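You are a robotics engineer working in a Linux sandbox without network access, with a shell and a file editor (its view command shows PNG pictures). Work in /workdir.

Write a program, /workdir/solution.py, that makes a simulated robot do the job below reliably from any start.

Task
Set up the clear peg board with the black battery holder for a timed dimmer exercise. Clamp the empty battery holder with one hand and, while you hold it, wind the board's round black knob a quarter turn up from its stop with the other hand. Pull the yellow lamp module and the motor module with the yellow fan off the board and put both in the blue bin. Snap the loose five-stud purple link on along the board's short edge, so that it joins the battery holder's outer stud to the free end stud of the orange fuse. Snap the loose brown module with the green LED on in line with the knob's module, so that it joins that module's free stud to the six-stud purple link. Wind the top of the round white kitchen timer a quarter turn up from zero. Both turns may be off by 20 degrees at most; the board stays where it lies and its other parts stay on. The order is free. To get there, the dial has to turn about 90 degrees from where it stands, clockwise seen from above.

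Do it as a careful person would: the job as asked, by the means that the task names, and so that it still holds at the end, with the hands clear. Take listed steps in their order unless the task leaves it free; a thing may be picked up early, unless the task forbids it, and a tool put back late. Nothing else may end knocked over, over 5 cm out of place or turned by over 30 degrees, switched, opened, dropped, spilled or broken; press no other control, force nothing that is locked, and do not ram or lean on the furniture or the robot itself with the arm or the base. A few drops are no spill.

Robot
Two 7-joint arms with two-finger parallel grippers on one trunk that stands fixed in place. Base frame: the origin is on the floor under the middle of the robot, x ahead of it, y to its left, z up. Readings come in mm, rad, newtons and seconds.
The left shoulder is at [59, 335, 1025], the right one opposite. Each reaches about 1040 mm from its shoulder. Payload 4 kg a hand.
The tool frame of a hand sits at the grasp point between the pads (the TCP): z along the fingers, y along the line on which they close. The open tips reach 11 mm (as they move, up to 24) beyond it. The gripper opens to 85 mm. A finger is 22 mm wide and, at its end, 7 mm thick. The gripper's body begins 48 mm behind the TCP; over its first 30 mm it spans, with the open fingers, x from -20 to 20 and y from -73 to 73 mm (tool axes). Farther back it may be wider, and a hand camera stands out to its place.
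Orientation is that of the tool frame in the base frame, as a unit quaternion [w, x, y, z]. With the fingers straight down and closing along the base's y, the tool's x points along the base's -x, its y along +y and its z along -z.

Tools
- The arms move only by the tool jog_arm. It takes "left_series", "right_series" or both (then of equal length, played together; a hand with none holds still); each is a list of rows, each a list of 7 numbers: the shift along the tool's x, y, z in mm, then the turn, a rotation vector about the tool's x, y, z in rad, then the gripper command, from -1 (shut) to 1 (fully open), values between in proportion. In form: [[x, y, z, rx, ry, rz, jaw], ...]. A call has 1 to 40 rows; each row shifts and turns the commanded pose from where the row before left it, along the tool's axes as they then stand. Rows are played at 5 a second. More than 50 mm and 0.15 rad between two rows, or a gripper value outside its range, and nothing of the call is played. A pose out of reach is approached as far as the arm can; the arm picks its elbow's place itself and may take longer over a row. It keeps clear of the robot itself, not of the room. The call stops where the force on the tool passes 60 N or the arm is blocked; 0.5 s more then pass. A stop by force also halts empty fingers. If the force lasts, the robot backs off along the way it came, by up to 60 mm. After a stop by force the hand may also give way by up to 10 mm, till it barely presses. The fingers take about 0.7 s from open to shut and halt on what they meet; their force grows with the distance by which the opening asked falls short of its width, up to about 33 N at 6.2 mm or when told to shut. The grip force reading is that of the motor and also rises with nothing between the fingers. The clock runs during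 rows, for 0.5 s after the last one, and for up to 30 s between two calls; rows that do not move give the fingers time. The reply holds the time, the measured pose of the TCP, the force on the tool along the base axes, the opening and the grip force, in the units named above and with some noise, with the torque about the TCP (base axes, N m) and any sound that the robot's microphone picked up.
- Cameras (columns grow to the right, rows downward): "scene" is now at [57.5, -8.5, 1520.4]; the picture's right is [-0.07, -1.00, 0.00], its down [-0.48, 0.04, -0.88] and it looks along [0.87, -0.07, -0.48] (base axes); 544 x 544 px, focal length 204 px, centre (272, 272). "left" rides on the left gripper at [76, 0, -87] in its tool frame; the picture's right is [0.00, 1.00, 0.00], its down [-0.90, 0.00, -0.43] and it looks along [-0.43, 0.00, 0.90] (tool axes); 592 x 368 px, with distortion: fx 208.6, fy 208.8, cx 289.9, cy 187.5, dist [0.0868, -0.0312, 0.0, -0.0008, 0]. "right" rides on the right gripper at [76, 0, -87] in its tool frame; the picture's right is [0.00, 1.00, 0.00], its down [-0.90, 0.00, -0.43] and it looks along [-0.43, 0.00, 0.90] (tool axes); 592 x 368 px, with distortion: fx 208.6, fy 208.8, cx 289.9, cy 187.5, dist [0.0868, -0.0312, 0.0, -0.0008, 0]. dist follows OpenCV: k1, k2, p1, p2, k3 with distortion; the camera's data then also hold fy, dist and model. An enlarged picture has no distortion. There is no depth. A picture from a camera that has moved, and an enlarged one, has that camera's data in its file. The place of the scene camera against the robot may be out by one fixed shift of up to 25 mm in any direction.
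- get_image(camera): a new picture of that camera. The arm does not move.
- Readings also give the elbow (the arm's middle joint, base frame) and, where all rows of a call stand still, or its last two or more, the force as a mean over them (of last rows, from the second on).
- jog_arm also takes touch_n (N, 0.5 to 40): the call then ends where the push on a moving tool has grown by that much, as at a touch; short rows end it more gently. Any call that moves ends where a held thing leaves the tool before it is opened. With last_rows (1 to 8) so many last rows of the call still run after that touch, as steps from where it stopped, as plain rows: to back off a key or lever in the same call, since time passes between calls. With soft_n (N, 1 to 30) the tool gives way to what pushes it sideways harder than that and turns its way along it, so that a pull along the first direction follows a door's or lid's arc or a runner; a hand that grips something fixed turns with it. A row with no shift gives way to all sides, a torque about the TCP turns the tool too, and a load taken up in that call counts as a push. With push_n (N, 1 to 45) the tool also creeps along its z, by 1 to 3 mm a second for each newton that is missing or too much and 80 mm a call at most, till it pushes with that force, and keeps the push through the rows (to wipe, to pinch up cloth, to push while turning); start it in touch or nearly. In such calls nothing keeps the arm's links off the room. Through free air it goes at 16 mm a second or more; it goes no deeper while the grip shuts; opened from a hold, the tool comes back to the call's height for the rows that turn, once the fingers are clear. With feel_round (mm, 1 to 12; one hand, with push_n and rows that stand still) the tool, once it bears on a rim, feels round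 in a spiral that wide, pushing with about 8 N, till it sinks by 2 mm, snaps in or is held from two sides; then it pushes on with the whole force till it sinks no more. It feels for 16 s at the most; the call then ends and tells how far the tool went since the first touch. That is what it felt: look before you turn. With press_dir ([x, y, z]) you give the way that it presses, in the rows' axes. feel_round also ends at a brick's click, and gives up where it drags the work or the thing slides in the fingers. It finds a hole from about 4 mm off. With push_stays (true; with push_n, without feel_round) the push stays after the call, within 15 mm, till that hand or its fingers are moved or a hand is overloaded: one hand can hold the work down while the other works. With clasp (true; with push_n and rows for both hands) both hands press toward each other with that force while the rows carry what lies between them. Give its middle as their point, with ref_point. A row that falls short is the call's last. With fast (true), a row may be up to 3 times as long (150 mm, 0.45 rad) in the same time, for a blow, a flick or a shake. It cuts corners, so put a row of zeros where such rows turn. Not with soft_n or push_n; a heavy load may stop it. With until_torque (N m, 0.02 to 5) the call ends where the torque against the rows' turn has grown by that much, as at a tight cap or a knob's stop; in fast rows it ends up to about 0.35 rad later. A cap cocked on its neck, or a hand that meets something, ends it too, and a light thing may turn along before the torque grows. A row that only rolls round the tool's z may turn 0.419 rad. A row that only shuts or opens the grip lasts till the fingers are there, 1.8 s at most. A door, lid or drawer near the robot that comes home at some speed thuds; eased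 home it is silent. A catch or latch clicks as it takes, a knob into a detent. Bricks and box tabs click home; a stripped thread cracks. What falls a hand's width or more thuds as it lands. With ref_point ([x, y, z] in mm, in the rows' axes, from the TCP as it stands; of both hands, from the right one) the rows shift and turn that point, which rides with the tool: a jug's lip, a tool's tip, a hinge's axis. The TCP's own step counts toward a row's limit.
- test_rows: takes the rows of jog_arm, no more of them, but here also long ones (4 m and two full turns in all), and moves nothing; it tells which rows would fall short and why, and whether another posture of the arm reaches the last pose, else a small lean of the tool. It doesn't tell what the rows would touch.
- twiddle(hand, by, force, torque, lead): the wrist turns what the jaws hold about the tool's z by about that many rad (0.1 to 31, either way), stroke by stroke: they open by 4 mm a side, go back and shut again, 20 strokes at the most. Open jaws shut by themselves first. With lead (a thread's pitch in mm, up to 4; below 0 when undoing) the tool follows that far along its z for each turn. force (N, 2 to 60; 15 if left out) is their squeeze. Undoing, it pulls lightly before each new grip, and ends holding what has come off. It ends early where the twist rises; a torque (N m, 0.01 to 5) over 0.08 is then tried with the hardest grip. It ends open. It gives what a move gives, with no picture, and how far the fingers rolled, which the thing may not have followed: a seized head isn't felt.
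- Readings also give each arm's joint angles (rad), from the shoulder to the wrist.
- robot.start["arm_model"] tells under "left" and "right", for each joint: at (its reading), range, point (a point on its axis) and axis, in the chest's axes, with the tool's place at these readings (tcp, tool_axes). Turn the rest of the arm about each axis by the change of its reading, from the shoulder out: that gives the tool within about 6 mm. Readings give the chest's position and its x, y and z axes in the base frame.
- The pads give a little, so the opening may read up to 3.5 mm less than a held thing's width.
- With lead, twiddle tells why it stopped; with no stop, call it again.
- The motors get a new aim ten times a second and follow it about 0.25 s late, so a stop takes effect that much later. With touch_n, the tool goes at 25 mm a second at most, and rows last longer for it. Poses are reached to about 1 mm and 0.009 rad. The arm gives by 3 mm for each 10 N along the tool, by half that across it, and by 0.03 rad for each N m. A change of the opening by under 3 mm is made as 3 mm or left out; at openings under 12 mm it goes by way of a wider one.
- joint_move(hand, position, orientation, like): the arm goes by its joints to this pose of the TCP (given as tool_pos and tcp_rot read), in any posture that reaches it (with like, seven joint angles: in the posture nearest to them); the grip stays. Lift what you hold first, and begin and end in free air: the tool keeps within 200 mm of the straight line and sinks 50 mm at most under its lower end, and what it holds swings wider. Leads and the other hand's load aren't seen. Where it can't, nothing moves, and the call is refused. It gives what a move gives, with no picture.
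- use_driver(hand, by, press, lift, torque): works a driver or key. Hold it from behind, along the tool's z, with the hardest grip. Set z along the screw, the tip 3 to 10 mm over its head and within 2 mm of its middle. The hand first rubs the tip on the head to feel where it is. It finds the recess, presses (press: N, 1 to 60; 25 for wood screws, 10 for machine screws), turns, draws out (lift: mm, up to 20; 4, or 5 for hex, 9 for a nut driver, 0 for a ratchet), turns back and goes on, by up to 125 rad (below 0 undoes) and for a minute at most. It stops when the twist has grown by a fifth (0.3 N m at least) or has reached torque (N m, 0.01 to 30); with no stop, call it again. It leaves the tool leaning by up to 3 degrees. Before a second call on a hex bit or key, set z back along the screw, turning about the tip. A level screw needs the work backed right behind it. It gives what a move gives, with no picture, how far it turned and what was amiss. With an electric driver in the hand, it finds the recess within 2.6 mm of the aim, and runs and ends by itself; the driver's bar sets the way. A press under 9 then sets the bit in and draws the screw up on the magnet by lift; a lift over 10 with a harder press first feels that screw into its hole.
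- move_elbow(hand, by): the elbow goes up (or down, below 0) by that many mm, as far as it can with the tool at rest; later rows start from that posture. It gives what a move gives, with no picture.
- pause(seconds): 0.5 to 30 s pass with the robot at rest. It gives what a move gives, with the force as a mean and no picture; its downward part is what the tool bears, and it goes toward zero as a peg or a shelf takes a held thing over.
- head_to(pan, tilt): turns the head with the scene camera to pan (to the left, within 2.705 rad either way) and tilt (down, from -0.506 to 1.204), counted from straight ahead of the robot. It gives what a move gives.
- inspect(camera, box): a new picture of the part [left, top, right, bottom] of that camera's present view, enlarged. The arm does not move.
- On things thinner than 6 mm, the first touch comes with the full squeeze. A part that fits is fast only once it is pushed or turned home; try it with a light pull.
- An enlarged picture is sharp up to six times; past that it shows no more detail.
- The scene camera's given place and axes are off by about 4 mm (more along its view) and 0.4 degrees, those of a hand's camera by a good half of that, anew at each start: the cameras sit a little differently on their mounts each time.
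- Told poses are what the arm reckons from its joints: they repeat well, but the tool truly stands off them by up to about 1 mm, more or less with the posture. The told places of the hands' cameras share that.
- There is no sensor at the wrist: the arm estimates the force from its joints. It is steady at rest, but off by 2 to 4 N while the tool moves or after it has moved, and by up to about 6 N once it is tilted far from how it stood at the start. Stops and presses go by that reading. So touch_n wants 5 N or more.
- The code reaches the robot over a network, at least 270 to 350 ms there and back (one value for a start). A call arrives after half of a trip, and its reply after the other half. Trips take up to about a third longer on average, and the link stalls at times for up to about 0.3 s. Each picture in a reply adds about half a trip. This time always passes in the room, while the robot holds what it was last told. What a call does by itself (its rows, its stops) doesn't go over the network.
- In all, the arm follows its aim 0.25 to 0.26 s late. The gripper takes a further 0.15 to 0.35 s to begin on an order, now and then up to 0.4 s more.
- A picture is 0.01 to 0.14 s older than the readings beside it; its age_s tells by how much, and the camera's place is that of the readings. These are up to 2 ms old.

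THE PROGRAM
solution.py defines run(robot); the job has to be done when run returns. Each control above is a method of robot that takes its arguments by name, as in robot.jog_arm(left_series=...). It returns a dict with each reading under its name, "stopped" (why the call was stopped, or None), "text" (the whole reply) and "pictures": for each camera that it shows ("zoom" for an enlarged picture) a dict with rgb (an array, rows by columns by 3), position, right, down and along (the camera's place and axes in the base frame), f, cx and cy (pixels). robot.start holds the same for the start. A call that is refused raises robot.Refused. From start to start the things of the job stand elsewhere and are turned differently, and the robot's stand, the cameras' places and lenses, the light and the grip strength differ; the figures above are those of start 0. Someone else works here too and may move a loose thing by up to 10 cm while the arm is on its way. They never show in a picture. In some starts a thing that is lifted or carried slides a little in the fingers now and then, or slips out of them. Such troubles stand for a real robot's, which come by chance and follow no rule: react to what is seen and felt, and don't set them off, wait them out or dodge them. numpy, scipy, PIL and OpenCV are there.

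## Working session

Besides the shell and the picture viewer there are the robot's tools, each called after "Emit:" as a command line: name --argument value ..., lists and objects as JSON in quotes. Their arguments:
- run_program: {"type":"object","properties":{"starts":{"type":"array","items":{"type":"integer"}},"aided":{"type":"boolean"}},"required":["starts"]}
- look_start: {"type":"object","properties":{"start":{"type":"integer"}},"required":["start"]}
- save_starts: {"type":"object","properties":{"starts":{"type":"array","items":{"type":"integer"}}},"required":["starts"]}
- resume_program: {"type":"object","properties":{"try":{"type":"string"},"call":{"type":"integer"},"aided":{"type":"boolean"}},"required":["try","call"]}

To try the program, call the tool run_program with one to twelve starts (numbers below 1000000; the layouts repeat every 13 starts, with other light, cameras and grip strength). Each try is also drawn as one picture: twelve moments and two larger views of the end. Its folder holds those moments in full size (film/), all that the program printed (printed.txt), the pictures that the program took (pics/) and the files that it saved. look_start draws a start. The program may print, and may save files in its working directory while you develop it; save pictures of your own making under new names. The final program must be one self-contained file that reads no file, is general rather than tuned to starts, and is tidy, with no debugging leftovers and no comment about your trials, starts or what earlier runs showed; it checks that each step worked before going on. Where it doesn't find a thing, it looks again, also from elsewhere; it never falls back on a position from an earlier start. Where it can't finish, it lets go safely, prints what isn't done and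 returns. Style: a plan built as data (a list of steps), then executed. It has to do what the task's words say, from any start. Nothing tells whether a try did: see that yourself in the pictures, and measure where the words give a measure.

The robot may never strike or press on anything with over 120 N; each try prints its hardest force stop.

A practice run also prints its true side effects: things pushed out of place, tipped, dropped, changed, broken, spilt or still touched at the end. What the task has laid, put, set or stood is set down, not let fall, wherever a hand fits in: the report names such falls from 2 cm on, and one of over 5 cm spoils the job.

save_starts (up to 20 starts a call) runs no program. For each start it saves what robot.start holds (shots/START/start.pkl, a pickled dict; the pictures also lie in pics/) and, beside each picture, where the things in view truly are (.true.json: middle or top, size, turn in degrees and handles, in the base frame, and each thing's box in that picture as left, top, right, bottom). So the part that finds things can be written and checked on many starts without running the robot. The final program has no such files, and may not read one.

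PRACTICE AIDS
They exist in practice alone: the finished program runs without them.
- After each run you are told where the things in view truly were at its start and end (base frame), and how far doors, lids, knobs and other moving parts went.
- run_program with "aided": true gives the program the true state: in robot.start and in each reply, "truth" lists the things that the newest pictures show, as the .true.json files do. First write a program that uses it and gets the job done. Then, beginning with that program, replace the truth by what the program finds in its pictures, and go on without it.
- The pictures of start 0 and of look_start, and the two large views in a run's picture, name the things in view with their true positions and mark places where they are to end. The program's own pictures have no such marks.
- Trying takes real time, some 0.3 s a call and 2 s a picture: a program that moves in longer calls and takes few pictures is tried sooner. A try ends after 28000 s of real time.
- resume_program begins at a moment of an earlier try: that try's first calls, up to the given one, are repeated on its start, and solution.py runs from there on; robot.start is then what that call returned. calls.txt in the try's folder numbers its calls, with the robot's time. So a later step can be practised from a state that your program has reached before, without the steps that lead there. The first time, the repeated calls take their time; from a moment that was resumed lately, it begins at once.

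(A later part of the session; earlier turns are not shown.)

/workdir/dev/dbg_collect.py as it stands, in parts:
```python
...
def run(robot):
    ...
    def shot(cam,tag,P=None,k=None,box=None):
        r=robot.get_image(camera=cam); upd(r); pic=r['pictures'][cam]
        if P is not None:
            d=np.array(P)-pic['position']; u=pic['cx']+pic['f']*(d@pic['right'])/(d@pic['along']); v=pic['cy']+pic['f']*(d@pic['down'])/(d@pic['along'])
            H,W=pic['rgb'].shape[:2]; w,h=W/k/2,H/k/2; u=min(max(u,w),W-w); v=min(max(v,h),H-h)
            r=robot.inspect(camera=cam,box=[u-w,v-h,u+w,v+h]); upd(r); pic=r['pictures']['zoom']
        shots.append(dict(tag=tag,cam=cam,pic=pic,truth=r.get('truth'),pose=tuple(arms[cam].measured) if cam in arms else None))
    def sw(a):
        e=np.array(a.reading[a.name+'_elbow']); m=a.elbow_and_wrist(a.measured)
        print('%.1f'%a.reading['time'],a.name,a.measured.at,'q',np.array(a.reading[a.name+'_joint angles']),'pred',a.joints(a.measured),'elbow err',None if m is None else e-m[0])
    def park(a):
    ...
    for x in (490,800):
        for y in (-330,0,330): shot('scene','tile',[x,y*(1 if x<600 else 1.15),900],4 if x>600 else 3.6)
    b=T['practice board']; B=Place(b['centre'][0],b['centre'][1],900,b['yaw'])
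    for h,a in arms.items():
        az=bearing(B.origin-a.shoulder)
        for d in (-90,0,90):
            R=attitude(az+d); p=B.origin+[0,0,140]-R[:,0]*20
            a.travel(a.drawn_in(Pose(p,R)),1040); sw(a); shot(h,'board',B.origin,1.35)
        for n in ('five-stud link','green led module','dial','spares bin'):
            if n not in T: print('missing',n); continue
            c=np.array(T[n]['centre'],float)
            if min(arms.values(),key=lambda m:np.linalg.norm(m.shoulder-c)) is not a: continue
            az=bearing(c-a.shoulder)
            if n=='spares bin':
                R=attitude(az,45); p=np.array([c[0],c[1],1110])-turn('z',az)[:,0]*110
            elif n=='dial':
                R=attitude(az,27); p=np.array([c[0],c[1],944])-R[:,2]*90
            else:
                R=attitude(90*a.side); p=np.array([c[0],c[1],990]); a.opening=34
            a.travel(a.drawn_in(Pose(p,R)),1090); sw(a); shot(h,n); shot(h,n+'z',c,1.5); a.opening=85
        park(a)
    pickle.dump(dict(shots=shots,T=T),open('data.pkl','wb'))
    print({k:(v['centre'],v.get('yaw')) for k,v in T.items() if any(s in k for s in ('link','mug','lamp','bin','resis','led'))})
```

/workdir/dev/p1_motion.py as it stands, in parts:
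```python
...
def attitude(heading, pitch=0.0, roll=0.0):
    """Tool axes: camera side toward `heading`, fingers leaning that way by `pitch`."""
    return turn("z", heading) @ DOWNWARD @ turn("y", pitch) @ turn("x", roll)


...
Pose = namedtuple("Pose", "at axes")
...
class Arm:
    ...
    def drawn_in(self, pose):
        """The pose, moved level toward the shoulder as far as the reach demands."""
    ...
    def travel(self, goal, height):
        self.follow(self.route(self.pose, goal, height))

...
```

```bash
cd /workdir; cat runs/020_start0/printed.txt
```

```text
0.0 left [ 305.5  578.9 1215.7] q [-0.24  0.11  0.67  1.21 -0.07  1.84 -2.26] pred [ 1.47  0.15 -0.84  1.19  0.12  1.84 -2.48] elbow err [ 41.1  -44.56   1.53]
6.1 left [ 300.1  469.8 1181. ] q [-0.05 -0.1   0.42  1.51  0.04  1.72  0.47] pred [ 2.64  0.13 -2.28  1.5   0.11  1.73  0.37] elbow err [  9.46 -22.91   2.29]
0.0 right [ 337.6 -164.6 1248. ] q [ 0.53  0.07 -0.01  1.13 -0.    1.94  2.61] pred [-0.31  0.12  1.02  1.13 -0.11  1.95 -2.48] elbow err [-19.42  26.05   1.58]
12.4 right [ 300.3 -470.1 1180.7] q [-0.09 -0.1   0.38  1.51  0.04  1.72  0.48] pred [-2.63  0.13  2.28  1.5  -0.11  1.73 -0.36] elbow err [11.08 25.94  2.28]
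24.6 left [ 647.6   87.9 1040.7] q [ 0.38  0.9  -0.05  0.48  0.04  1.77  1.59] pred [-0.34  0.9  -0.23  0.47  0.18  1.78  1.55] elbow err [-3.78 -5.62  1.97]
29.4 left [ 620.8   78.6 1041.1] q [ 0.48  0.8   0.18  0.68 -0.13  1.68  0.06] pred [-0.34  0.8  -0.25  0.67  0.18  1.68 -0.07] elbow err [-15.46 -31.8    1.72]
34.2 left [ 631.    52.  1040.8] q [ 0.55  0.89  0.41  0.5  -0.33  1.78 -1.5 ] pred [-0.4   0.89 -0.23  0.49  0.18  1.77 -1.66] elbow err [-17.64 -38.72  -1.71]
missing five-stud link
40.2 left [ 808.    62.7 1110.7] q [ 0.43  0.67  0.19  0.99 -0.2   0.71  0.12] pred [-0.22  0.68 -0.28  0.98  0.29  0.72 -0.16] elbow err [-17.98 -45.99   2.71]
46.9 left [ 299.7  470.  1180. ] q [-0.02 -0.1   0.45  1.52  0.04  1.72  0.47] pred [ 2.64  0.13 -2.28  1.5   0.1   1.72  0.37] elbow err [  8.46 -21.78   2.61]
52.0 right [ 582.2   54.4 1040. ] q [ 0.64  0.97  0.04  0.33 -0.04  1.85 -1.59] pred [ 0.6   0.97  0.22  0.33 -0.19  1.85  1.64] elbow err [-4.8   6.36  1.33]
57.0 right [ 593.2   38.8 1039.4] q [ 0.59  0.97 -0.11  0.34  0.1   1.84 -0.01] pred [ 0.57  0.97  0.22  0.34 -0.19  1.84  0.04] elbow err [ 0.03 -0.56  0.1 ]
61.8 right [ 603.8   23.5 1039.3] q [ 0.54  0.97 -0.26  0.34  0.23  1.84  1.55] pred [ 0.54  0.96  0.22  0.34 -0.19  1.84 -1.56] elbow err [ 5.31 -6.56 -0.82]
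70.6 right [ 539.3 -150.5  989.7] q [ 0.59  0.54  0.4   1.35 -0.2   1.29 -1.77] pred [ 0.16  0.54  0.35  1.34 -0.19  1.29  2.08] elbow err [-31.37  82.91  -0.06]
77.7 right [ 734.9 -261.9 1025. ] q [ 0.13  0.58  0.06  1.24 -0.04  0.85  0.04] pred [-0.07  0.6   0.32  1.23 -0.27  0.87  0.17] elbow err [-6.04 42.69  3.55]
83.6 right [ 299.8 -470.4 1180.3] q [-0.24 -0.09  0.25  1.51  0.03  1.71  0.5 ] pred [-2.65  0.14  2.3   1.51 -0.11  1.72 -0.37] elbow err [13.34 29.93  2.49]
{'lamp module': ([639.0, 84.0, 928.0], -90.0), 'spares bin': ([911.0, 25.0, 962.0], -141.0), 'green led module': ([539.0, -150.0, 906.0], 0.0), 'medium link': ([555.0, 0.0, 917.0], -90.0), 'six-stud link': ([667.0, 42.0, 910.0], -90.0), 'lamp switch': ([580.0, 84.0, 917.0], None), 'lamp switch module': ([583.0, 84.0, 910.0], -90.0), 'resistor module': ([950.0, -11.0, 909.0], 46.0), 'long link': ([966.0, -44.0, 909.0], 33.0), 'five-stud link': ([669.0, 280.0, 905.0], 0.0)}
```

```bash
cd /workdir; python3 - <<'EOF'
s=open('dev/dbg_collect.py').read()
s=s.replace("        print('%.1f'%a.reading['time']","        if 0: print('%.1f'%a.reading['time']")
s=s.replace("    print({k:(v","    if 0: print({k:(v")
s=s.replace("        for n in ('five-stud link','green","""        if h=='left' and 'five-stud link' not in T:
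            a.travel(a.drawn_in(Pose(np.array([B.x-20,B.y+220,1100]),attitude(0,15))),1090); shot(h,'search')
        for n in ('five-stud link','green""")
open('dev/dbg_collect.py','w').write(s)
EOF
cat dev/p1_motion.py dev/dbg_collect.py > solution.py
```

```text
(no output)
```

Emit:
run_program --starts '[14,15,16,17,18,19,20,21,22,23,24,25]' --aided true

```text
start 14: the program ran to its end; ended at 99 s after 54 calls; force stops 0; side effects: none; picture: runs/021_start14/film.png
truly, at the start (base frame, mm): battery holder middle [669.0, 200.0, 915.0], turned -90.0 degrees; dimmer knob middle [564.0, 60.0, 924.0], turned to 0.0 degrees (shut 0.0, open 270.0); lamp module middle [620.0, 116.0, 928.0], turned -90.0 degrees; spares bin middle [907.0, 59.0, 962.0], turned -150.0 degrees; fan motor middle [620.0, 4.0, 929.0], turned -90.0 degrees; practice board middle [620.0, 102.0, 904.0], turned -90.0 degrees; dial middle [748.0, -242.0, 948.0], turned to 0.0 degrees (shut 0.0, open 355.0); medium link middle [536.0, 144.0, 917.0], turned -90.0 degrees; green led module middle [520.0, -118.0, 906.0], turned 0.0 degrees; fuse module middle [536.0, 200.0, 910.0], turned -90.0 degrees; lamp switch module middle [564.0, 116.0, 910.0], turned -90.0 degrees; medium link middle [536.0, 32.0, 917.0], turned -90.0 degrees; dimmer module middle [564.0, 60.0, 911.0], turned -90.0 degrees; push key module middle [564.0, 4.0, 911.0], turned -90.0 degrees; battery middle [576.0, -246.0, 911.0], turned 0.0 degrees; fan middle [620.0, 4.0, 950.0], turned to -0.0 degrees (shut 0.0, open 360.0)
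truly, at the end (base frame, mm): battery holder middle [669.0, 200.0, 915.0], turned -90.0 degrees; dimmer knob middle [564.0, 60.0, 924.0], turned to 0.0 degrees (shut 0.0, open 270.0); lamp module middle [620.0, 116.0, 928.0], turned -90.0 degrees; spares bin middle [907.0, 59.0, 962.0], turned -150.0 degrees; fan motor middle [620.0, 4.0, 929.0], turned -90.0 degrees; practice board middle [620.0, 102.0, 904.0], turned -90.0 degrees; dial middle [748.0, -242.0, 948.0], turned to 0.0 degrees (shut 0.0, open 355.0); magnifying glass middle [498.0, 580.0, 909.0], turned -80.0 degrees; battery middle [570.0, -360.0, 911.0], turned -4.0 degrees; battery middle [586.0, -322.0, 911.0], turned 2.0 degrees; battery tray middle [578.0, -303.0, 910.0], turned 0.0 degrees; battery middle [585.0, -284.0, 911.0], turned 2.0 degrees; battery middle [576.0, -246.0, 911.0], turned 0.0 degrees; fuse module middle [536.0, 200.0, 910.0], turned -90.0 degrees
truly, parts that move: dimmer knob turns from 0 (shut) to 270 (open) degrees: 0 at the start, 0 to 0 on the way, 0 at the end; dial turns from 0 (shut) to 355 (open) degrees: 0 at the start, 0 to 0 on the way, 0 at the end; fan turns from 0 (shut) to 360 (open) degrees: -0 at the start, -0 to -0 on the way, -0 at the end; lamp switch slides from 0 (shut) to 6 (open) mm: 0 at the start, 0 to 0 on the way, 0 at the end; back bay spring slides from 0 (shut) to 3 (open) mm: -0 at the start, -0 to -0 on the way, -0 at the end; fan key slides from 0 (shut) to 3 (open) mm: -0 at the start, -0 to -0 on the way, -0 at the end; front bay spring slides from 0 (shut) to 3 (open) mm: -0 at the start, -0 to -0 on the way, -0 at the end; left side bench drawer slides from 0 (shut) to 415 (open) mm: 0 at the start, 0 to 0 on the way, 0 at the end

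start 15: the program ran to its end; ended at 96 s after 54 calls; force stops 0; side effects: none; picture: runs/021_start15/film.png
truly, at the start (base frame, mm): battery holder middle [636.0, -31.0, 915.0], turned -168.0 degrees; dimmer knob middle [477.0, 41.0, 924.0], turned to 0.0 degrees (shut 0.0, open 270.0); lamp module middle [544.0, -2.0, 928.0], turned -168.0 degrees; spares bin middle [864.0, -118.0, 962.0], turned 72.0 degrees; fan motor middle [434.0, -26.0, 929.0], turned -168.0 degrees; practice board middle [530.0, -5.0, 904.0], turned -168.0 degrees; dial middle [573.0, -218.0, 948.0], turned to 0.0 degrees (shut 0.0, open 355.0); fan middle [434.0, -26.0, 950.0], turned to -0.0 degrees (shut 0.0, open 360.0); medium link middle [444.0, 62.0, 917.0], turned -168.0 degrees; fan key middle [422.0, 29.0, 920.0], slid to -0.0 (shut 0.0, open 3.0); push key module middle [422.0, 29.0, 911.0], turned -168.0 degrees; green led module middle [478.0, -200.0, 906.0], turned 0.0 degrees; dimmer module middle [477.0, 41.0, 911.0], turned -168.0 degrees; six-stud link middle [509.0, -38.0, 910.0], turned -168.0 degrees; medium link middle [553.0, 86.0, 917.0], turned -168.0 degrees; lamp switch module middle [532.0, 53.0, 910.0], turned -168.0 degrees
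truly, at the end (base frame, mm): battery holder middle [636.0, -31.0, 915.0], turned -168.0 degrees; dimmer knob middle [477.0, 41.0, 924.0], turned to 0.0 degrees (shut 0.0, open 270.0); lamp module middle [544.0, -2.0, 928.0], turned -168.0 degrees; spares bin middle [864.0, -118.0, 962.0], turned 72.0 degrees; fan motor middle [434.0, -26.0, 929.0], turned -168.0 degrees; practice board middle [530.0, -5.0, 904.0], turned -168.0 degrees; dial middle [573.0, -218.0, 948.0], turned to 0.0 degrees (shut 0.0, open 355.0); battery middle [528.0, -442.0, 911.0], turned -4.0 degrees; magnifying glass middle [498.0, 630.0, 909.0], turned -80.0 degrees; battery middle [544.0, -404.0, 911.0], turned 2.0 degrees; battery tray middle [536.0, -385.0, 910.0], turned 0.0 degrees; battery middle [543.0, -366.0, 911.0], turned 2.0 degrees; battery middle [534.0, -328.0, 911.0], turned 0.0 degrees; green led module middle [478.0, -200.0, 906.0], turned 0.0 degrees; microfibre cloth middle [554.0, -666.0, 903.0], its own corners [[383.0, -502.0, 903.0], [392.0, -826.0, 904.0], [715.0, -823.0, 903.0], [706.0, -500.0, 905.0]], 100% lying open
truly, parts that move: dimmer knob turns from 0 (shut) to 270 (open) degrees: 0 at the start, 0 to 0 on the way, 0 at the end; dial turns from 0 (shut) to 355 (open) degrees: 0 at the start, 0 to 0 on the way, 0 at the end; fan turns from 0 (shut) to 360 (open) degrees: -0 at the start, -0 to -0 on the way, -0 at the end; fan key slides from 0 (shut) to 3 (open) mm: -0 at the start, -0 to -0 on the way, -0 at the end; lamp switch slides from 0 (shut) to 6 (open) mm: 0 at the start, 0 to 0 on the way, 0 at the end; front bay spring slides from 0 (shut) to 3 (open) mm: -0 at the start, -0 to -0 on the way, -0 at the end; left side bench drawer slides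 from 0 (shut) to 415 (open) mm: 0 at the start, 0 to 0 on the way, 0 at the end; back bay spring slides from 0 (shut) to 3 (open) mm: -0 at the start, -0 to -0 on the way, -0 at the end

start 16: the program ran to its end; ended at 95 s after 54 calls; force stops 0; side effects: none; picture: runs/021_start16/film.png
truly, at the start (base frame, mm): battery holder middle [430.0, -23.0, 915.0], turned 102.0 degrees; dimmer knob middle [503.0, 136.0, 924.0], turned to 0.0 degrees (shut 0.0, open 270.0); lamp module middle [460.0, 69.0, 928.0], turned 102.0 degrees; spares bin middle [860.0, -49.0, 962.0], turned -66.0 degrees; fan motor middle [436.0, 179.0, 929.0], turned 102.0 degrees; practice board middle [457.0, 83.0, 904.0], turned 102.0 degrees; dial middle [685.0, -288.0, 948.0], turned to 0.0 degrees (shut 0.0, open 355.0); fan middle [436.0, 179.0, 950.0], turned to -0.0 degrees (shut 0.0, open 360.0); six-stud link middle [424.0, 105.0, 910.0], turned 102.0 degrees; fan key middle [491.0, 191.0, 920.0], slid to -0.0 (shut 0.0, open 3.0); push key module middle [491.0, 191.0, 911.0], turned 102.0 degrees; dimmer module middle [503.0, 136.0, 911.0], turned 102.0 degrees; medium link middle [524.0, 169.0, 917.0], turned 102.0 degrees; green led module middle [504.0, -200.0, 906.0], turned 0.0 degrees; lamp switch module middle [515.0, 81.0, 910.0], turned 102.0 degrees; medium link middle [548.0, 60.0, 917.0], turned 102.0 degrees
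truly, at the end (base frame, mm): battery holder middle [430.0, -23.0, 915.0], turned 102.0 degrees; dimmer knob middle [503.0, 136.0, 924.0], turned to 0.0 degrees (shut 0.0, open 270.0); lamp module middle [460.0, 69.0, 928.0], turned 102.0 degrees; spares bin middle [860.0, -49.0, 962.0], turned -66.0 degrees; fan motor middle [436.0, 179.0, 929.0], turned 102.0 degrees; practice board middle [457.0, 83.0, 904.0], turned 102.0 degrees; dial middle [685.0, -288.0, 948.0], turned to 0.0 degrees (shut 0.0, open 355.0); magnifying glass middle [448.0, 630.0, 909.0], turned -80.0 degrees; battery middle [554.0, -442.0, 911.0], turned -4.0 degrees; battery middle [570.0, -404.0, 911.0], turned 2.0 degrees; battery tray middle [562.0, -385.0, 910.0], turned 0.0 degrees; battery middle [569.0, -366.0, 911.0], turned 2.0 degrees; microfibre cloth middle [504.0, -666.0, 903.0], its own corners [[333.0, -502.0, 903.0], [342.0, -826.0, 904.0], [665.0, -823.0, 903.0], [656.0, -500.0, 905.0]], 100% lying open; fan middle [436.0, 179.0, 950.0], turned to -0.0 degrees (shut 0.0, open 360.0); battery middle [560.0, -328.0, 911.0], turned 0.0 degrees; fan key middle [491.0, 191.0, 920.0], slid to -0.0 (shut 0.0, open 3.0)
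truly, parts that move: dimmer knob turns from 0 (shut) to 270 (open) degrees: 0 at the start, 0 to 0 on the way, 0 at the end; dial turns from 0 (shut) to 355 (open) degrees: 0 at the start, 0 to 0 on the way, 0 at the end; fan turns from 0 (shut) to 360 (open) degrees: -0 at the start, -0 to -0 on the way, -0 at the end; fan key slides from 0 (shut) to 3 (open) mm: -0 at the start, -0 to -0 on the way, -0 at the end; lamp switch slides from 0 (shut) to 6 (open) mm: 0 at the start, 0 to 0 on the way, 0 at the end; front bay spring slides from 0 (shut) to 3 (open) mm: -0 at the start, -0 to -0 on the way, -0 at the end; back bay spring slides from 0 (shut) to 3 (open) mm: -0 at the start, -0 to -0 on the way, -0 at the end; left side bench drawer slides from 0 (shut) to 415 (open) mm: 0 at the start, 0 to 0 on the way, 0 at the end

start 17: the program ran to its end; ended at 93 s after 54 calls; force stops 0; side effects: none; picture: runs/021_start17/film.png
truly, at the start (base frame, mm): battery holder middle [429.0, 131.0, 915.0], turned -44.0 degrees; dimmer knob middle [459.0, -42.0, 924.0], turned to 0.0 degrees (shut 0.0, open 270.0); lamp module middle [457.0, 38.0, 928.0], turned -43.0 degrees; spares bin middle [870.0, -93.0, 962.0], turned -160.0 degrees; fan motor middle [538.0, -39.0, 929.0], turned -43.0 degrees; practice board middle [467.0, 28.0, 904.0], turned -43.0 degrees; dial middle [747.0, -395.0, 948.0], turned to 0.0 degrees (shut 0.0, open 355.0); medium link middle [460.0, -81.0, 917.0], turned -43.0 degrees; medium link middle [379.0, -4.0, 917.0], turned -43.0 degrees; fan key middle [500.0, -80.0, 920.0], slid to -0.0 (shut 0.0, open 3.0); dimmer module middle [459.0, -42.0, 911.0], turned -43.0 degrees; fan middle [538.0, -39.0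, 950.0], turned to -0.0 degrees (shut 0.0, open 360.0); lamp switch module middle [418.0, -3.0, 910.0], turned -43.0 degrees; fuse module middle [338.0, 35.0, 910.0], turned -43.0 degrees; push key module middle [500.0, -80.0, 911.0], turned -43.0 degrees; green led module middle [531.0, -250.0, 906.0], turned 0.0 degrees
truly, at the end (base frame, mm): battery holder middle [429.0, 131.0, 915.0], turned -44.0 degrees; dimmer knob middle [459.0, -42.0, 924.0], turned to 0.0 degrees (shut 0.0, open 270.0); lamp module middle [457.0, 38.0, 928.0], turned -43.0 degrees; spares bin middle [870.0, -93.0, 962.0], turned -160.0 degrees; fan motor middle [538.0, -39.0, 929.0], turned -43.0 degrees; practice board middle [467.0, 28.0, 904.0], turned -43.0 degrees; dial middle [747.0, -395.0, 948.0], turned to 0.0 degrees (shut 0.0, open 355.0); magnifying glass middle [448.0, 580.0, 909.0], turned -80.0 degrees; battery middle [581.0, -492.0, 911.0], turned -4.0 degrees; battery middle [597.0, -454.0, 911.0], turned 2.0 degrees; battery tray middle [589.0, -435.0, 910.0], turned 0.0 degrees; battery middle [596.0, -416.0, 911.0], turned 2.0 degrees; battery middle [587.0, -378.0, 911.0], turned 0.0 degrees; green led module middle [531.0, -250.0, 906.0], turned 0.0 degrees; back bay spring middle [424.0, 162.0, 920.0], slid to -0.0 (shut 0.0, open 3.0); microfibre cloth middle [504.0, -716.0, 903.0], its own corners [[333.0, -552.0, 903.0], [342.0, -876.0, 904.0], [665.0, -873.0, 903.0], [656.0, -550.0, 905.0]], 100% lying open
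truly, parts that move: dimmer knob turns from 0 (shut) to 270 (open) degrees: 0 at the start, 0 to 0 on the way, 0 at the end; dial turns from 0 (shut) to 355 (open) degrees: 0 at the start, 0 to 0 on the way, 0 at the end; fan key slides from 0 (shut) to 3 (open) mm: -0 at the start, -0 to -0 on the way, -0 at the end; fan turns from 0 (shut) to 360 (open) degrees: -0 at the start, -0 to -0 on the way, -0 at the end; lamp switch slides from 0 (shut) to 6 (open) mm: 0 at the start, 0 to 0 on the way, 0 at the end; back bay spring slides from 0 (shut) to 3 (open) mm: -0 at the start, -0 to -0 on the way, -0 at the end; front bay spring slides from 0 (shut) to 3 (open) mm: -0 at the start, -0 to -0 on the way, -0 at the end; left side bench drawer slides from 0 (shut) to 415 (open) mm: 0 at the start, 0 to 0 on the way, 0 at the end

start 18: the program ran to its end; ended at 96 s after 54 calls; force stops 0; side effects: none; picture: runs/021_start18/film.png
truly, at the start (base frame, mm): battery holder middle [404.0, 57.0, 915.0], turned 78.0 degrees; dimmer knob middle [536.0, 172.0, 924.0], turned to 0.0 degrees (shut 0.0, open 270.0); lamp module middle [469.0, 129.0, 928.0], turned 78.0 degrees; spares bin middle [817.0, 171.0, 962.0], turned 70.0 degrees; fan motor middle [493.0, 239.0, 929.0], turned 78.0 degrees; practice board middle [472.0, 143.0, 904.0], turned 78.0 degrees; dial middle [856.0, -119.0, 948.0], turned to 0.0 degrees (shut 0.0, open 355.0); green led module middle [513.0, -200.0, 906.0], turned 0.0 degrees; fuse module middle [533.0, 29.0, 910.0], turned 78.0 degrees; fan middle [493.0, 239.0, 950.0], turned to -0.0 degrees (shut 0.0, open 360.0); medium link middle [545.0, 84.0, 917.0], turned 78.0 degrees; six-stud link middle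 [451.0, 176.0, 910.0], turned 78.0 degrees; lamp switch module middle [524.0, 117.0, 910.0], turned 78.0 degrees; battery middle [569.0, -328.0, 911.0], turned 0.0 degrees; fan key middle [547.0, 227.0, 920.0], slid to -0.0 (shut 0.0, open 3.0); dimmer module middle [536.0, 172.0, 911.0], turned 78.0 degrees
truly, at the end (base frame, mm): battery holder middle [404.0, 57.0, 915.0], turned 78.0 degrees; dimmer knob middle [536.0, 172.0, 924.0], turned to 0.0 degrees (shut 0.0, open 270.0); lamp module middle [469.0, 129.0, 928.0], turned 78.0 degrees; spares bin middle [817.0, 171.0, 962.0], turned 70.0 degrees; fan motor middle [493.0, 239.0, 929.0], turned 78.0 degrees; practice board middle [472.0, 143.0, 904.0], turned 78.0 degrees; dial middle [856.0, -119.0, 948.0], turned to 0.0 degrees (shut 0.0, open 355.0); magnifying glass middle [448.0, 630.0, 909.0], turned -80.0 degrees; fan middle [493.0, 239.0, 950.0], turned to -0.0 degrees (shut 0.0, open 360.0); battery middle [563.0, -442.0, 911.0], turned -4.0 degrees; battery middle [579.0, -404.0, 911.0], turned 2.0 degrees; battery tray middle [571.0, -385.0, 910.0], turned 0.0 degrees; microfibre cloth middle [504.0, -666.0, 903.0], its own corners [[333.0, -502.0, 903.0], [342.0, -826.0, 904.0], [665.0, -823.0, 903.0], [656.0, -500.0, 905.0]], 100% lying open; battery middle [578.0, -366.0, 911.0], turned 2.0 degrees; battery middle [569.0, -328.0, 911.0], turned 0.0 degrees; six-stud link middle [451.0, 176.0, 910.0], turned 78.0 degrees
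truly, parts that move: dimmer knob turns from 0 (shut) to 270 (open) degrees: 0 at the start, 0 to 0 on the way, 0 at the end; dial turns from 0 (shut) to 355 (open) degrees: 0 at the start, 0 to 0 on the way, 0 at the end; fan turns from 0 (shut) to 360 (open) degrees: -0 at the start, -0 to -0 on the way, -0 at the end; fan key slides from 0 (shut) to 3 (open) mm: -0 at the start, -0 to -0 on the way, -0 at the end; lamp switch slides from 0 (shut) to 6 (open) mm: 0 at the start, 0 to 0 on the way, 0 at the end; front bay spring slides from 0 (shut) to 3 (open) mm: -0 at the start, -0 to -0 on the way, -0 at the end; back bay spring slides from 0 (shut) to 3 (open) mm: -0 at the start, -0 to -0 on the way, -0 at the end; right side bench drawer slides from 0 (shut) to 415 (open) mm: 0 at the start, 0 to 0 on the way, 0 at the end

start 19: the program ran to its end; ended at 93 s after 54 calls; force stops 0; side effects: none; picture: runs/021_start19/film.png
truly, at the start (base frame, mm): battery holder middle [706.0, 118.0, 915.0], turned -90.0 degrees; dimmer knob middle [601.0, -22.0, 924.0], turned to 0.0 degrees (shut 0.0, open 270.0); lamp module middle [657.0, 34.0, 928.0], turned -90.0 degrees; spares bin middle [894.0, -32.0, 962.0], turned -169.0 degrees; fan motor middle [657.0, -78.0, 929.0], turned -90.0 degrees; practice board middle [657.0, 20.0, 904.0], turned -90.0 degrees; dial middle [851.0, -308.0, 948.0], turned to 0.0 degrees (shut 0.0, open 355.0); magnifying glass middle [498.0, 630.0, 909.0], turned -80.0 degrees; green led module middle [557.0, -200.0, 906.0], turned 0.0 degrees; medium link middle [573.0, -50.0, 917.0], turned -90.0 degrees; fan key middle [601.0, -78.0, 920.0], slid to -0.0 (shut 0.0, open 3.0); push key module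 middle [601.0, -78.0, 911.0], turned -90.0 degrees; fan middle [657.0, -78.0, 950.0], turned to -0.0 degrees (shut 0.0, open 360.0); battery middle [613.0, -328.0, 911.0], turned 0.0 degrees; dimmer module middle [601.0, -22.0, 911.0], turned -90.0 degrees
truly, at the end (base frame, mm): battery holder middle [706.0, 118.0, 915.0], turned -90.0 degrees; lamp module middle [657.0, 34.0, 928.0], turned -90.0 degrees; spares bin middle [894.0, -32.0, 962.0], turned -169.0 degrees; fan motor middle [657.0, -78.0, 929.0], turned -90.0 degrees; practice board middle [657.0, 20.0, 904.0], turned -90.0 degrees; dial middle [851.0, -308.0, 948.0], turned to 0.0 degrees (shut 0.0, open 355.0); magnifying glass middle [498.0, 630.0, 909.0], turned -80.0 degrees; battery middle [607.0, -442.0, 911.0], turned -4.0 degrees; microfibre cloth middle [554.0, -666.0, 903.0], its own corners [[383.0, -502.0, 903.0], [392.0, -826.0, 904.0], [715.0, -823.0, 903.0], [706.0, -500.0, 905.0]], 100% lying open; battery middle [623.0, -404.0, 911.0], turned 2.0 degrees; battery tray middle [615.0, -385.0, 910.0], turned 0.0 degrees; battery middle [622.0, -366.0, 911.0], turned 2.0 degrees; battery middle [613.0, -328.0, 911.0], turned 0.0 degrees
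truly, parts that move: dimmer knob turns from 0 (shut) to 270 (open) degrees: 0 at the start, 0 to 0 on the way, 0 at the end; dial turns from 0 (shut) to 355 (open) degrees: 0 at the start, 0 to 0 on the way, 0 at the end; fan key slides from 0 (shut) to 3 (open) mm: -0 at the start, -0 to -0 on the way, -0 at the end; fan turns from 0 (shut) to 360 (open) degrees: -0 at the start, -0 to -0 on the way, -0 at the end; back bay spring slides from 0 (shut) to 3 (open) mm: -0 at the start, -0 to -0 on the way, -0 at the end; lamp switch slides from 0 (shut) to 6 (open) mm: 0 at the start, 0 to 0 on the way, 0 at the end; front bay spring slides from 0 (shut) to 3 (open) mm: -0 at the start, -0 to -0 on the way, -0 at the end; left side bench drawer slides from 0 (shut) to 415 (open) mm: 0 at the start, 0 to 0 on the way, 0 at the end

start 20: the program ran to its end; ended at 88 s after 52 calls; force stops 0; side effects: none; picture: runs/021_start20/film.png
truly, at the start (base frame, mm): battery holder middle [555.0, 1.0, 915.0], turned 177.0 degrees; dimmer knob middle [419.0, 112.0, 924.0], turned to 0.0 degrees (shut 0.0, open 270.0); lamp module middle [473.0, 53.0, 928.0], turned 178.0 degrees; spares bin middle [781.0, -115.0, 962.0], turned 176.0 degrees; fan motor middle [361.0, 58.0, 929.0], turned 178.0 degrees; practice board middle [459.0, 54.0, 904.0], turned 178.0 degrees; dial middle [599.0, -367.0, 948.0], turned to 0.0 degrees (shut 0.0, open 355.0); fan middle [361.0, 58.0, 950.0], turned to -0.0 degrees (shut 0.0, open 360.0); fan key middle [364.0, 114.0, 920.0], slid to -0.0 (shut 0.0, open 3.0); medium link middle [393.0, 141.0, 917.0], turned 178.0 degrees; push key module middle [364.0, 114.0, 911.0], turned 178.0 degrees; dimmer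 module middle [419.0, 112.0, 911.0], turned 178.0 degrees; green led module middle [402.0, -150.0, 906.0], turned 0.0 degrees; lamp switch module middle [475.0, 109.0, 910.0], turned 178.0 degrees; six-stud link middle [430.0, 27.0, 910.0], turned 178.0 degrees; medium link middle [505.0, 136.0, 917.0], turned 178.0 degrees
truly, at the end (base frame, mm): battery holder middle [555.0, 1.0, 915.0], turned 177.0 degrees; dimmer knob middle [419.0, 112.0, 924.0], turned to 0.0 degrees (shut 0.0, open 270.0); lamp module middle [473.0, 53.0, 928.0], turned 178.0 degrees; spares bin middle [781.0, -115.0, 962.0], turned 176.0 degrees; fan motor middle [361.0, 58.0, 929.0], turned 178.0 degrees; practice board middle [459.0, 54.0, 904.0], turned 178.0 degrees; dial middle [599.0, -367.0, 948.0], turned to 0.0 degrees (shut 0.0, open 355.0); battery middle [452.0, -392.0, 911.0], turned -4.0 degrees; battery middle [468.0, -354.0, 911.0], turned 2.0 degrees; battery tray middle [460.0, -335.0, 910.0], turned 0.0 degrees; battery middle [467.0, -316.0, 911.0], turned 2.0 degrees; magnifying glass middle [448.0, 680.0, 909.0], turned -80.0 degrees; battery middle [458.0, -278.0, 911.0], turned 0.0 degrees; microfibre cloth middle [504.0, -616.0, 903.0], its own corners [[333.0, -452.0, 903.0], [342.0, -776.0, 904.0], [665.0, -773.0, 903.0], [656.0, -450.0, 905.0]], 100% lying open; five-stud link middle [532.0, 280.0, 905.0], turned 0.0 degrees; kitchen timer middle [599.0, -367.0, 917.0], turned -70.0 degrees
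truly, parts that move: dimmer knob turns from 0 (shut) to 270 (open) degrees: 0 at the start, 0 to 0 on the way, 0 at the end; dial turns from 0 (shut) to 355 (open) degrees: 0 at the start, 0 to 0 on the way, 0 at the end; fan turns from 0 (shut) to 360 (open) degrees: -0 at the start, -0 to -0 on the way, -0 at the end; fan key slides from 0 (shut) to 3 (open) mm: -0 at the start, -0 to -0 on the way, -0 at the end; lamp switch slides from 0 (shut) to 6 (open) mm: 0 at the start, 0 to 0 on the way, 0 at the end; front bay spring slides from 0 (shut) to 3 (open) mm: -0 at the start, -0 to -0 on the way, -0 at the end; left side bench drawer slides from 0 (shut) to 415 (open) mm: 0 at the start, 0 to 0 on the way, 0 at the end; back bay spring slides from 0 (shut) to 3 (open) mm: -0 at the start, -0 to -0 on the way, -0 at the end

start 21: the program ran to its end; ended at 102 s after 54 calls; force stops 0; side effects: none; picture: runs/021_start21/film.png
truly, at the start (base frame, mm): battery holder middle [573.0, 273.0, 915.0], turned -93.0 degrees; dimmer knob middle [462.0, 138.0, 924.0], turned to 0.0 degrees (shut 0.0, open 270.0); lamp module middle [521.0, 191.0, 928.0], turned -93.0 degrees; spares bin middle [911.0, 1.0, 962.0], turned -67.0 degrees; fan motor middle [515.0, 79.0, 929.0], turned -93.0 degrees; practice board middle [520.0, 177.0, 904.0], turned -93.0 degrees; dial middle [644.0, -70.0, 948.0], turned to 0.0 degrees (shut 0.0, open 355.0); medium link middle [438.0, 223.0, 917.0], turned -93.0 degrees; fuse module middle [441.0, 279.0, 910.0], turned -93.0 degrees; fan middle [515.0, 79.0, 950.0], turned to -0.0 degrees (shut 0.0, open 360.0); lamp switch module middle [465.0, 194.0, 910.0], turned -93.0 degrees; fan key middle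 [459.0, 82.0, 920.0], slid to -0.0 (shut 0.0, open 3.0); green led module middle [520.0, -92.0, 906.0], turned 0.0 degrees; push key module middle [459.0, 82.0, 911.0], turned -93.0 degrees; medium link middle [433.0, 111.0, 917.0], turned -93.0 degrees; dimmer module middle [462.0, 138.0, 911.0], turned -93.0 degrees
truly, at the end (base frame, mm): battery holder middle [573.0, 273.0, 915.0], turned -93.0 degrees; dimmer knob middle [462.0, 138.0, 924.0], turned to 0.0 degrees (shut 0.0, open 270.0); lamp module middle [521.0, 191.0, 928.0], turned -93.0 degrees; spares bin middle [911.0, 1.0, 962.0], turned -67.0 degrees; fan motor middle [515.0, 79.0, 929.0], turned -93.0 degrees; practice board middle [520.0, 177.0, 904.0], turned -93.0 degrees; dial middle [644.0, -70.0, 948.0], turned to 0.0 degrees (shut 0.0, open 355.0); fuse module middle [441.0, 279.0, 910.0], turned -93.0 degrees; magnifying glass middle [498.0, 630.0, 909.0], turned -80.0 degrees; medium link middle [438.0, 223.0, 917.0], turned -93.0 degrees; battery middle [570.0, -334.0, 911.0], turned -4.0 degrees; lamp switch module middle [465.0, 194.0, 910.0], turned -93.0 degrees; microfibre cloth middle [554.0, -666.0, 903.0], its own corners [[383.0, -502.0, 903.0], [392.0, -826.0, 904.0], [715.0, -823.0, 903.0], [706.0, -500.0, 905.0]], 100% lying open; battery middle [586.0, -296.0, 911.0], turned 2.0 degrees; battery tray middle [578.0, -277.0, 910.0], turned 0.0 degrees; battery middle [585.0, -258.0, 911.0], turned 2.0 degrees
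truly, parts that move: dimmer knob turns from 0 (shut) to 270 (open) degrees: 0 at the start, 0 to 0 on the way, 0 at the end; dial turns from 0 (shut) to 355 (open) degrees: 0 at the start, 0 to 0 on the way, 0 at the end; fan turns from 0 (shut) to 360 (open) degrees: -0 at the start, -0 to -0 on the way, -0 at the end; fan key slides from 0 (shut) to 3 (open) mm: -0 at the start, -0 to -0 on the way, -0 at the end; lamp switch slides from 0 (shut) to 6 (open) mm: 0 at the start, 0 to 0 on the way, 0 at the end; back bay spring slides from 0 (shut) to 3 (open) mm: -0 at the start, -0 to -0 on the way, -0 at the end; front bay spring slides from 0 (shut) to 3 (open) mm: -0 at the start, -0 to -0 on the way, -0 at the end; left side bench drawer slides from 0 (shut) to 415 (open) mm: 0 at the start, 0 to 0 on the way, 0 at the end

start 22: the program ran to its end; ended at 95 s after 54 calls; force stops 0; side effects: none; picture: runs/021_start22/film.png
truly, at the start (base frame, mm): battery holder middle [580.0, 251.0, 915.0], turned -90.0 degrees; dimmer knob middle [476.0, 111.0, 924.0], turned to 0.0 degrees (shut 0.0, open 270.0); lamp module middle [532.0, 167.0, 928.0], turned -90.0 degrees; spares bin middle [829.0, -56.0, 962.0], turned 31.0 degrees; fan motor middle [533.0, 55.0, 929.0], turned -90.0 degrees; practice board middle [532.0, 153.0, 904.0], turned -90.0 degrees; dial middle [613.0, -91.0, 948.0], turned to 0.0 degrees (shut 0.0, open 355.0); medium link middle [448.0, 195.0, 917.0], turned -90.0 degrees; fan middle [533.0, 55.0, 950.0], turned to -0.0 degrees (shut 0.0, open 360.0); medium link middle [448.0, 83.0, 917.0], turned -90.0 degrees; fuse module middle [447.0, 251.0, 910.0], turned -90.0 degrees; fan key middle [477.0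, 55.0, 920.0], slid to -0.0 (shut 0.0, open 3.0); lamp switch module middle [476.0, 167.0, 910.0], turned -90.0 degrees; dimmer module middle [476.0, 111.0, 911.0], turned -90.0 degrees; push key module middle [477.0, 55.0, 911.0], turned -90.0 degrees; green led module middle [520.0, -100.0, 906.0], turned 0.0 degrees
truly, at the end (base frame, mm): battery holder middle [580.0, 251.0, 915.0], turned -90.0 degrees; dimmer knob middle [476.0, 111.0, 924.0], turned to 0.0 degrees (shut 0.0, open 270.0); lamp module middle [532.0, 167.0, 928.0], turned -90.0 degrees; spares bin middle [829.0, -56.0, 962.0], turned 31.0 degrees; fan motor middle [533.0, 55.0, 929.0], turned -90.0 degrees; practice board middle [532.0, 153.0, 904.0], turned -90.0 degrees; dial middle [613.0, -91.0, 948.0], turned to 0.0 degrees (shut 0.0, open 355.0); magnifying glass middle [498.0, 630.0, 909.0], turned -80.0 degrees; fuse module middle [447.0, 251.0, 910.0], turned -90.0 degrees; battery middle [570.0, -342.0, 911.0], turned -4.0 degrees; medium link middle [448.0, 195.0, 917.0], turned -90.0 degrees; microfibre cloth middle [554.0, -666.0, 903.0], its own corners [[383.0, -502.0, 903.0], [392.0, -826.0, 904.0], [715.0, -823.0, 903.0], [706.0, -500.0, 905.0]], 100% lying open; battery middle [586.0, -304.0, 911.0], turned 2.0 degrees; battery tray middle [578.0, -285.0, 910.0], turned 0.0 degrees; battery middle [585.0, -266.0, 911.0], turned 2.0 degrees; lamp switch module middle [476.0, 167.0, 910.0], turned -90.0 degrees
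truly, parts that move: dimmer knob turns from 0 (shut) to 270 (open) degrees: 0 at the start, 0 to 0 on the way, 0 at the end; dial turns from 0 (shut) to 355 (open) degrees: 0 at the start, 0 to 0 on the way, 0 at the end; fan turns from 0 (shut) to 360 (open) degrees: -0 at the start, -0 to -0 on the way, -0 at the end; fan key slides from 0 (shut) to 3 (open) mm: -0 at the start, -0 to -0 on the way, -0 at the end; lamp switch slides from 0 (shut) to 6 (open) mm: 0 at the start, 0 to 0 on the way, 0 at the end; back bay spring slides from 0 (shut) to 3 (open) mm: -0 at the start, -0 to -0 on the way, -0 at the end; front bay spring slides from 0 (shut) to 3 (open) mm: -0 at the start, -0 to -0 on the way, -0 at the end; left side bench drawer slides from 0 (shut) to 415 (open) mm: 0 at the start, 0 to 0 on the way, 0 at the end

start 23: the program ran to its end; ended at 96 s after 54 calls; force stops 0; side effects: none; picture: runs/021_start23/film.png
truly, at the start (base frame, mm): battery holder middle [564.0, 70.0, 915.0], turned 159.0 degrees; dimmer knob middle [471.0, 218.0, 924.0], turned to 0.0 degrees (shut 0.0, open 270.0); lamp module middle [503.0, 146.0, 928.0], turned 159.0 degrees; spares bin middle [797.0, 186.0, 962.0], turned -4.0 degrees; fan motor middle [399.0, 187.0, 929.0], turned 159.0 degrees; practice board middle [490.0, 151.0, 904.0], turned 159.0 degrees; dial middle [815.0, 4.0, 948.0], turned to 0.0 degrees (shut 0.0, open 355.0); fan middle [399.0, 187.0, 950.0], turned to -0.0 degrees (shut 0.0, open 360.0); fan key middle [419.0, 239.0, 920.0], slid to -0.0 (shut 0.0, open 3.0); push key module middle [419.0, 239.0, 911.0], turned 159.0 degrees; medium link middle [455.0, 255.0, 917.0], turned 159.0 degrees; green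 led module middle [470.0, -57.0, 906.0], turned 0.0 degrees; dimmer module middle [471.0, 218.0, 911.0], turned 159.0 degrees; six-stud link middle [454.0, 135.0, 910.0], turned 159.0 degrees; lamp switch module middle [523.0, 198.0, 910.0], turned 159.0 degrees; medium link middle [560.0, 214.0, 917.0], turned 159.0 degrees
truly, at the end (base frame, mm): battery holder middle [564.0, 70.0, 915.0], turned 159.0 degrees; dimmer knob middle [471.0, 218.0, 924.0], turned to 0.0 degrees (shut 0.0, open 270.0); lamp module middle [503.0, 146.0, 928.0], turned 159.0 degrees; spares bin middle [797.0, 186.0, 962.0], turned -4.0 degrees; fan motor middle [399.0, 187.0, 929.0], turned 159.0 degrees; practice board middle [490.0, 151.0, 904.0], turned 159.0 degrees; dial middle [815.0, 4.0, 948.0], turned to 0.0 degrees (shut 0.0, open 355.0); magnifying glass middle [448.0, 630.0, 909.0], turned -80.0 degrees; medium link middle [455.0, 255.0, 917.0], turned 159.0 degrees; push key module middle [419.0, 239.0, 911.0], turned 159.0 degrees; fan middle [399.0, 187.0, 950.0], turned to -0.0 degrees (shut 0.0, open 360.0); battery middle [520.0, -299.0, 911.0], turned -4.0 degrees; microfibre cloth middle [504.0, -666.0, 903.0], its own corners [[333.0, -502.0, 903.0], [342.0, -826.0, 904.0], [665.0, -823.0, 903.0], [656.0, -500.0, 905.0]], 100% lying open; dimmer module middle [471.0, 218.0, 911.0], turned 159.0 degrees; battery middle [536.0, -261.0, 911.0], turned 2.0 degrees; five-stud link middle [600.0, 373.0, 905.0], turned 0.0 degrees
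truly, parts that move: dimmer knob turns from 0 (shut) to 270 (open) degrees: 0 at the start, 0 to 0 on the way, 0 at the end; dial turns from 0 (shut) to 355 (open) degrees: 0 at the start, 0 to 0 on the way, 0 at the end; fan turns from 0 (shut) to 360 (open) degrees: -0 at the start, -0 to -0 on the way, -0 at the end; fan key slides from 0 (shut) to 3 (open) mm: -0 at the start, -0 to -0 on the way, -0 at the end; lamp switch slides from 0 (shut) to 6 (open) mm: 0 at the start, 0 to 0 on the way, 0 at the end; front bay spring slides from 0 (shut) to 3 (open) mm: -0 at the start, -0 to -0 on the way, -0 at the end; left side bench drawer slides from 0 (shut) to 415 (open) mm: 0 at the start, 0 to 0 on the way, 0 at the end; back bay spring slides from 0 (shut) to 3 (open) mm: -0 at the start, -0 to -0 on the way, -0 at the end

start 24: the program ran to its end; ended at 92 s after 52 calls; force stops 0; side effects: none; picture: runs/021_start24/film.png
truly, at the start (base frame, mm): battery holder middle [590.0, 168.0, 915.0], turned -90.0 degrees; dimmer knob middle [485.0, 28.0, 924.0], turned to 0.0 degrees (shut 0.0, open 270.0); lamp module middle [541.0, 84.0, 928.0], turned -90.0 degrees; spares bin middle [766.0, 292.0, 962.0], turned 6.0 degrees; fan motor middle [541.0, -28.0, 929.0], turned -90.0 degrees; practice board middle [541.0, 70.0, 904.0], turned -90.0 degrees; dial middle [764.0, -139.0, 948.0], turned to 0.0 degrees (shut 0.0, open 355.0); medium link middle [457.0, 112.0, 917.0], turned -90.0 degrees; fuse module middle [457.0, 168.0, 910.0], turned -90.0 degrees; green led module middle [441.0, -150.0, 906.0], turned 0.0 degrees; lamp switch module middle [485.0, 84.0, 910.0], turned -90.0 degrees; fan middle [541.0, -28.0,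 950.0], turned to -0.0 degrees (shut 0.0, open 360.0); fan key middle [485.0, -28.0, 920.0], slid to -0.0 (shut 0.0, open 3.0); medium link middle [457.0, 0.0, 917.0], turned -90.0 degrees; dimmer module middle [485.0, 28.0, 911.0], turned -90.0 degrees; push key module middle [485.0, -28.0, 911.0], turned -90.0 degrees
truly, at the end (base frame, mm): battery holder middle [590.0, 168.0, 915.0], turned -90.0 degrees; dimmer knob middle [485.0, 28.0, 924.0], turned to 0.0 degrees (shut 0.0, open 270.0); lamp module middle [541.0, 84.0, 928.0], turned -90.0 degrees; spares bin middle [766.0, 292.0, 962.0], turned 6.0 degrees; fan motor middle [541.0, -28.0, 929.0], turned -90.0 degrees; practice board middle [541.0, 70.0, 904.0], turned -90.0 degrees; dial middle [764.0, -139.0, 948.0], turned to 0.0 degrees (shut 0.0, open 355.0); battery middle [491.0, -392.0, 911.0], turned -4.0 degrees; battery middle [507.0, -354.0, 911.0], turned 2.0 degrees; magnifying glass middle [448.0, 680.0, 909.0], turned -80.0 degrees; battery tray middle [499.0, -335.0, 910.0], turned 0.0 degrees; battery middle [506.0, -316.0, 911.0], turned 2.0 degrees; microfibre cloth middle [504.0, -616.0, 903.0], its own corners [[333.0, -452.0, 903.0], [342.0, -776.0, 904.0], [665.0, -773.0, 903.0], [656.0, -450.0, 905.0]], 100% lying open; battery middle [497.0, -278.0, 911.0], turned 0.0 degrees; five-stud link middle [571.0, 280.0, 905.0], turned 0.0 degrees; fuse module middle [457.0, 168.0, 910.0], turned -90.0 degrees
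truly, parts that move: dimmer knob turns from 0 (shut) to 270 (open) degrees: 0 at the start, 0 to 0 on the way, 0 at the end; dial turns from 0 (shut) to 355 (open) degrees: 0 at the start, 0 to 0 on the way, 0 at the end; fan turns from 0 (shut) to 360 (open) degrees: -0 at the start, -0 to -0 on the way, -0 at the end; fan key slides from 0 (shut) to 3 (open) mm: -0 at the start, -0 to -0 on the way, -0 at the end; lamp switch slides from 0 (shut) to 6 (open) mm: 0 at the start, 0 to 0 on the way, 0 at the end; back bay spring slides from 0 (shut) to 3 (open) mm: -0 at the start, -0 to -0 on the way, -0 at the end; front bay spring slides from 0 (shut) to 3 (open) mm: -0 at the start, -0 to -0 on the way, -0 at the end; left side bench drawer slides from 0 (shut) to 415 (open) mm: 0 at the start, 0 to 0 on the way, 0 at the end

start 25: the program ran to its end; ended at 97 s after 54 calls; force stops 0; side effects: none; picture: runs/021_start25/film.png
truly, at the start (base frame, mm): battery holder middle [605.0, 118.0, 915.0], turned -90.0 degrees; dimmer knob middle [500.0, -22.0, 924.0], turned to 0.0 degrees (shut 0.0, open 270.0); lamp module middle [556.0, 34.0, 928.0], turned -90.0 degrees; spares bin middle [904.0, 152.0, 962.0], turned -39.0 degrees; fan motor middle [556.0, -78.0, 929.0], turned -90.0 degrees; practice board middle [556.0, 20.0, 904.0], turned -90.0 degrees; dial middle [712.0, -218.0, 948.0], turned to 0.0 degrees (shut 0.0, open 355.0); medium link middle [472.0, 62.0, 917.0], turned -90.0 degrees; fuse module middle [472.0, 118.0, 910.0], turned -90.0 degrees; green led module middle [456.0, -200.0, 906.0], turned 0.0 degrees; medium link middle [472.0, -50.0, 917.0], turned -90.0 degrees; fan key middle [500.0, -78.0,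 920.0], slid to -0.0 (shut 0.0, open 3.0); lamp switch module middle [500.0, 34.0, 910.0], turned -90.0 degrees; fan middle [556.0, -78.0, 950.0], turned to -0.0 degrees (shut 0.0, open 360.0); push key module middle [500.0, -78.0, 911.0], turned -90.0 degrees; dimmer module middle [500.0, -22.0, 911.0], turned -90.0 degrees
truly, at the end (base frame, mm): battery holder middle [605.0, 118.0, 915.0], turned -90.0 degrees; dimmer knob middle [500.0, -22.0, 924.0], turned to 0.0 degrees (shut 0.0, open 270.0); lamp module middle [556.0, 34.0, 928.0], turned -90.0 degrees; spares bin middle [904.0, 152.0, 962.0], turned -39.0 degrees; fan motor middle [556.0, -78.0, 929.0], turned -90.0 degrees; practice board middle [556.0, 20.0, 904.0], turned -90.0 degrees; dial middle [712.0, -218.0, 948.0], turned to 0.0 degrees (shut 0.0, open 355.0); battery middle [506.0, -442.0, 911.0], turned -4.0 degrees; battery middle [522.0, -404.0, 911.0], turned 2.0 degrees; battery tray middle [514.0, -385.0, 910.0], turned 0.0 degrees; battery middle [521.0, -366.0, 911.0], turned 2.0 degrees; magnifying glass middle [498.0, 630.0, 909.0], turned -80.0 degrees; battery middle [512.0, -328.0, 911.0], turned 0.0 degrees; green led module middle [456.0, -200.0, 906.0], turned 0.0 degrees; microfibre cloth middle [554.0, -666.0, 903.0], its own corners [[383.0, -502.0, 903.0], [392.0, -826.0, 904.0], [715.0, -823.0, 903.0], [706.0, -500.0, 905.0]], 100% lying open
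truly, parts that move: dimmer knob turns from 0 (shut) to 270 (open) degrees: 0 at the start, 0 to 0 on the way, 0 at the end; dial turns from 0 (shut) to 355 (open) degrees: 0 at the start, 0 to 0 on the way, 0 at the end; fan key slides from 0 (shut) to 3 (open) mm: -0 at the start, -0 to -0 on the way, -0 at the end; fan turns from 0 (shut) to 360 (open) degrees: -0 at the start, -0 to -0 on the way, -0 at the end; back bay spring slides from 0 (shut) to 3 (open) mm: -0 at the start, -0 to -0 on the way, -0 at the end; lamp switch slides from 0 (shut) to 6 (open) mm: 0 at the start, 0 to 0 on the way, 0 at the end; front bay spring slides from 0 (shut) to 3 (open) mm: -0 at the start, -0 to -0 on the way, -0 at the end; left side bench drawer slides from 0 (shut) to 415 (open) mm: 0 at the start, 0 to 0 on the way, 0 at the end
```

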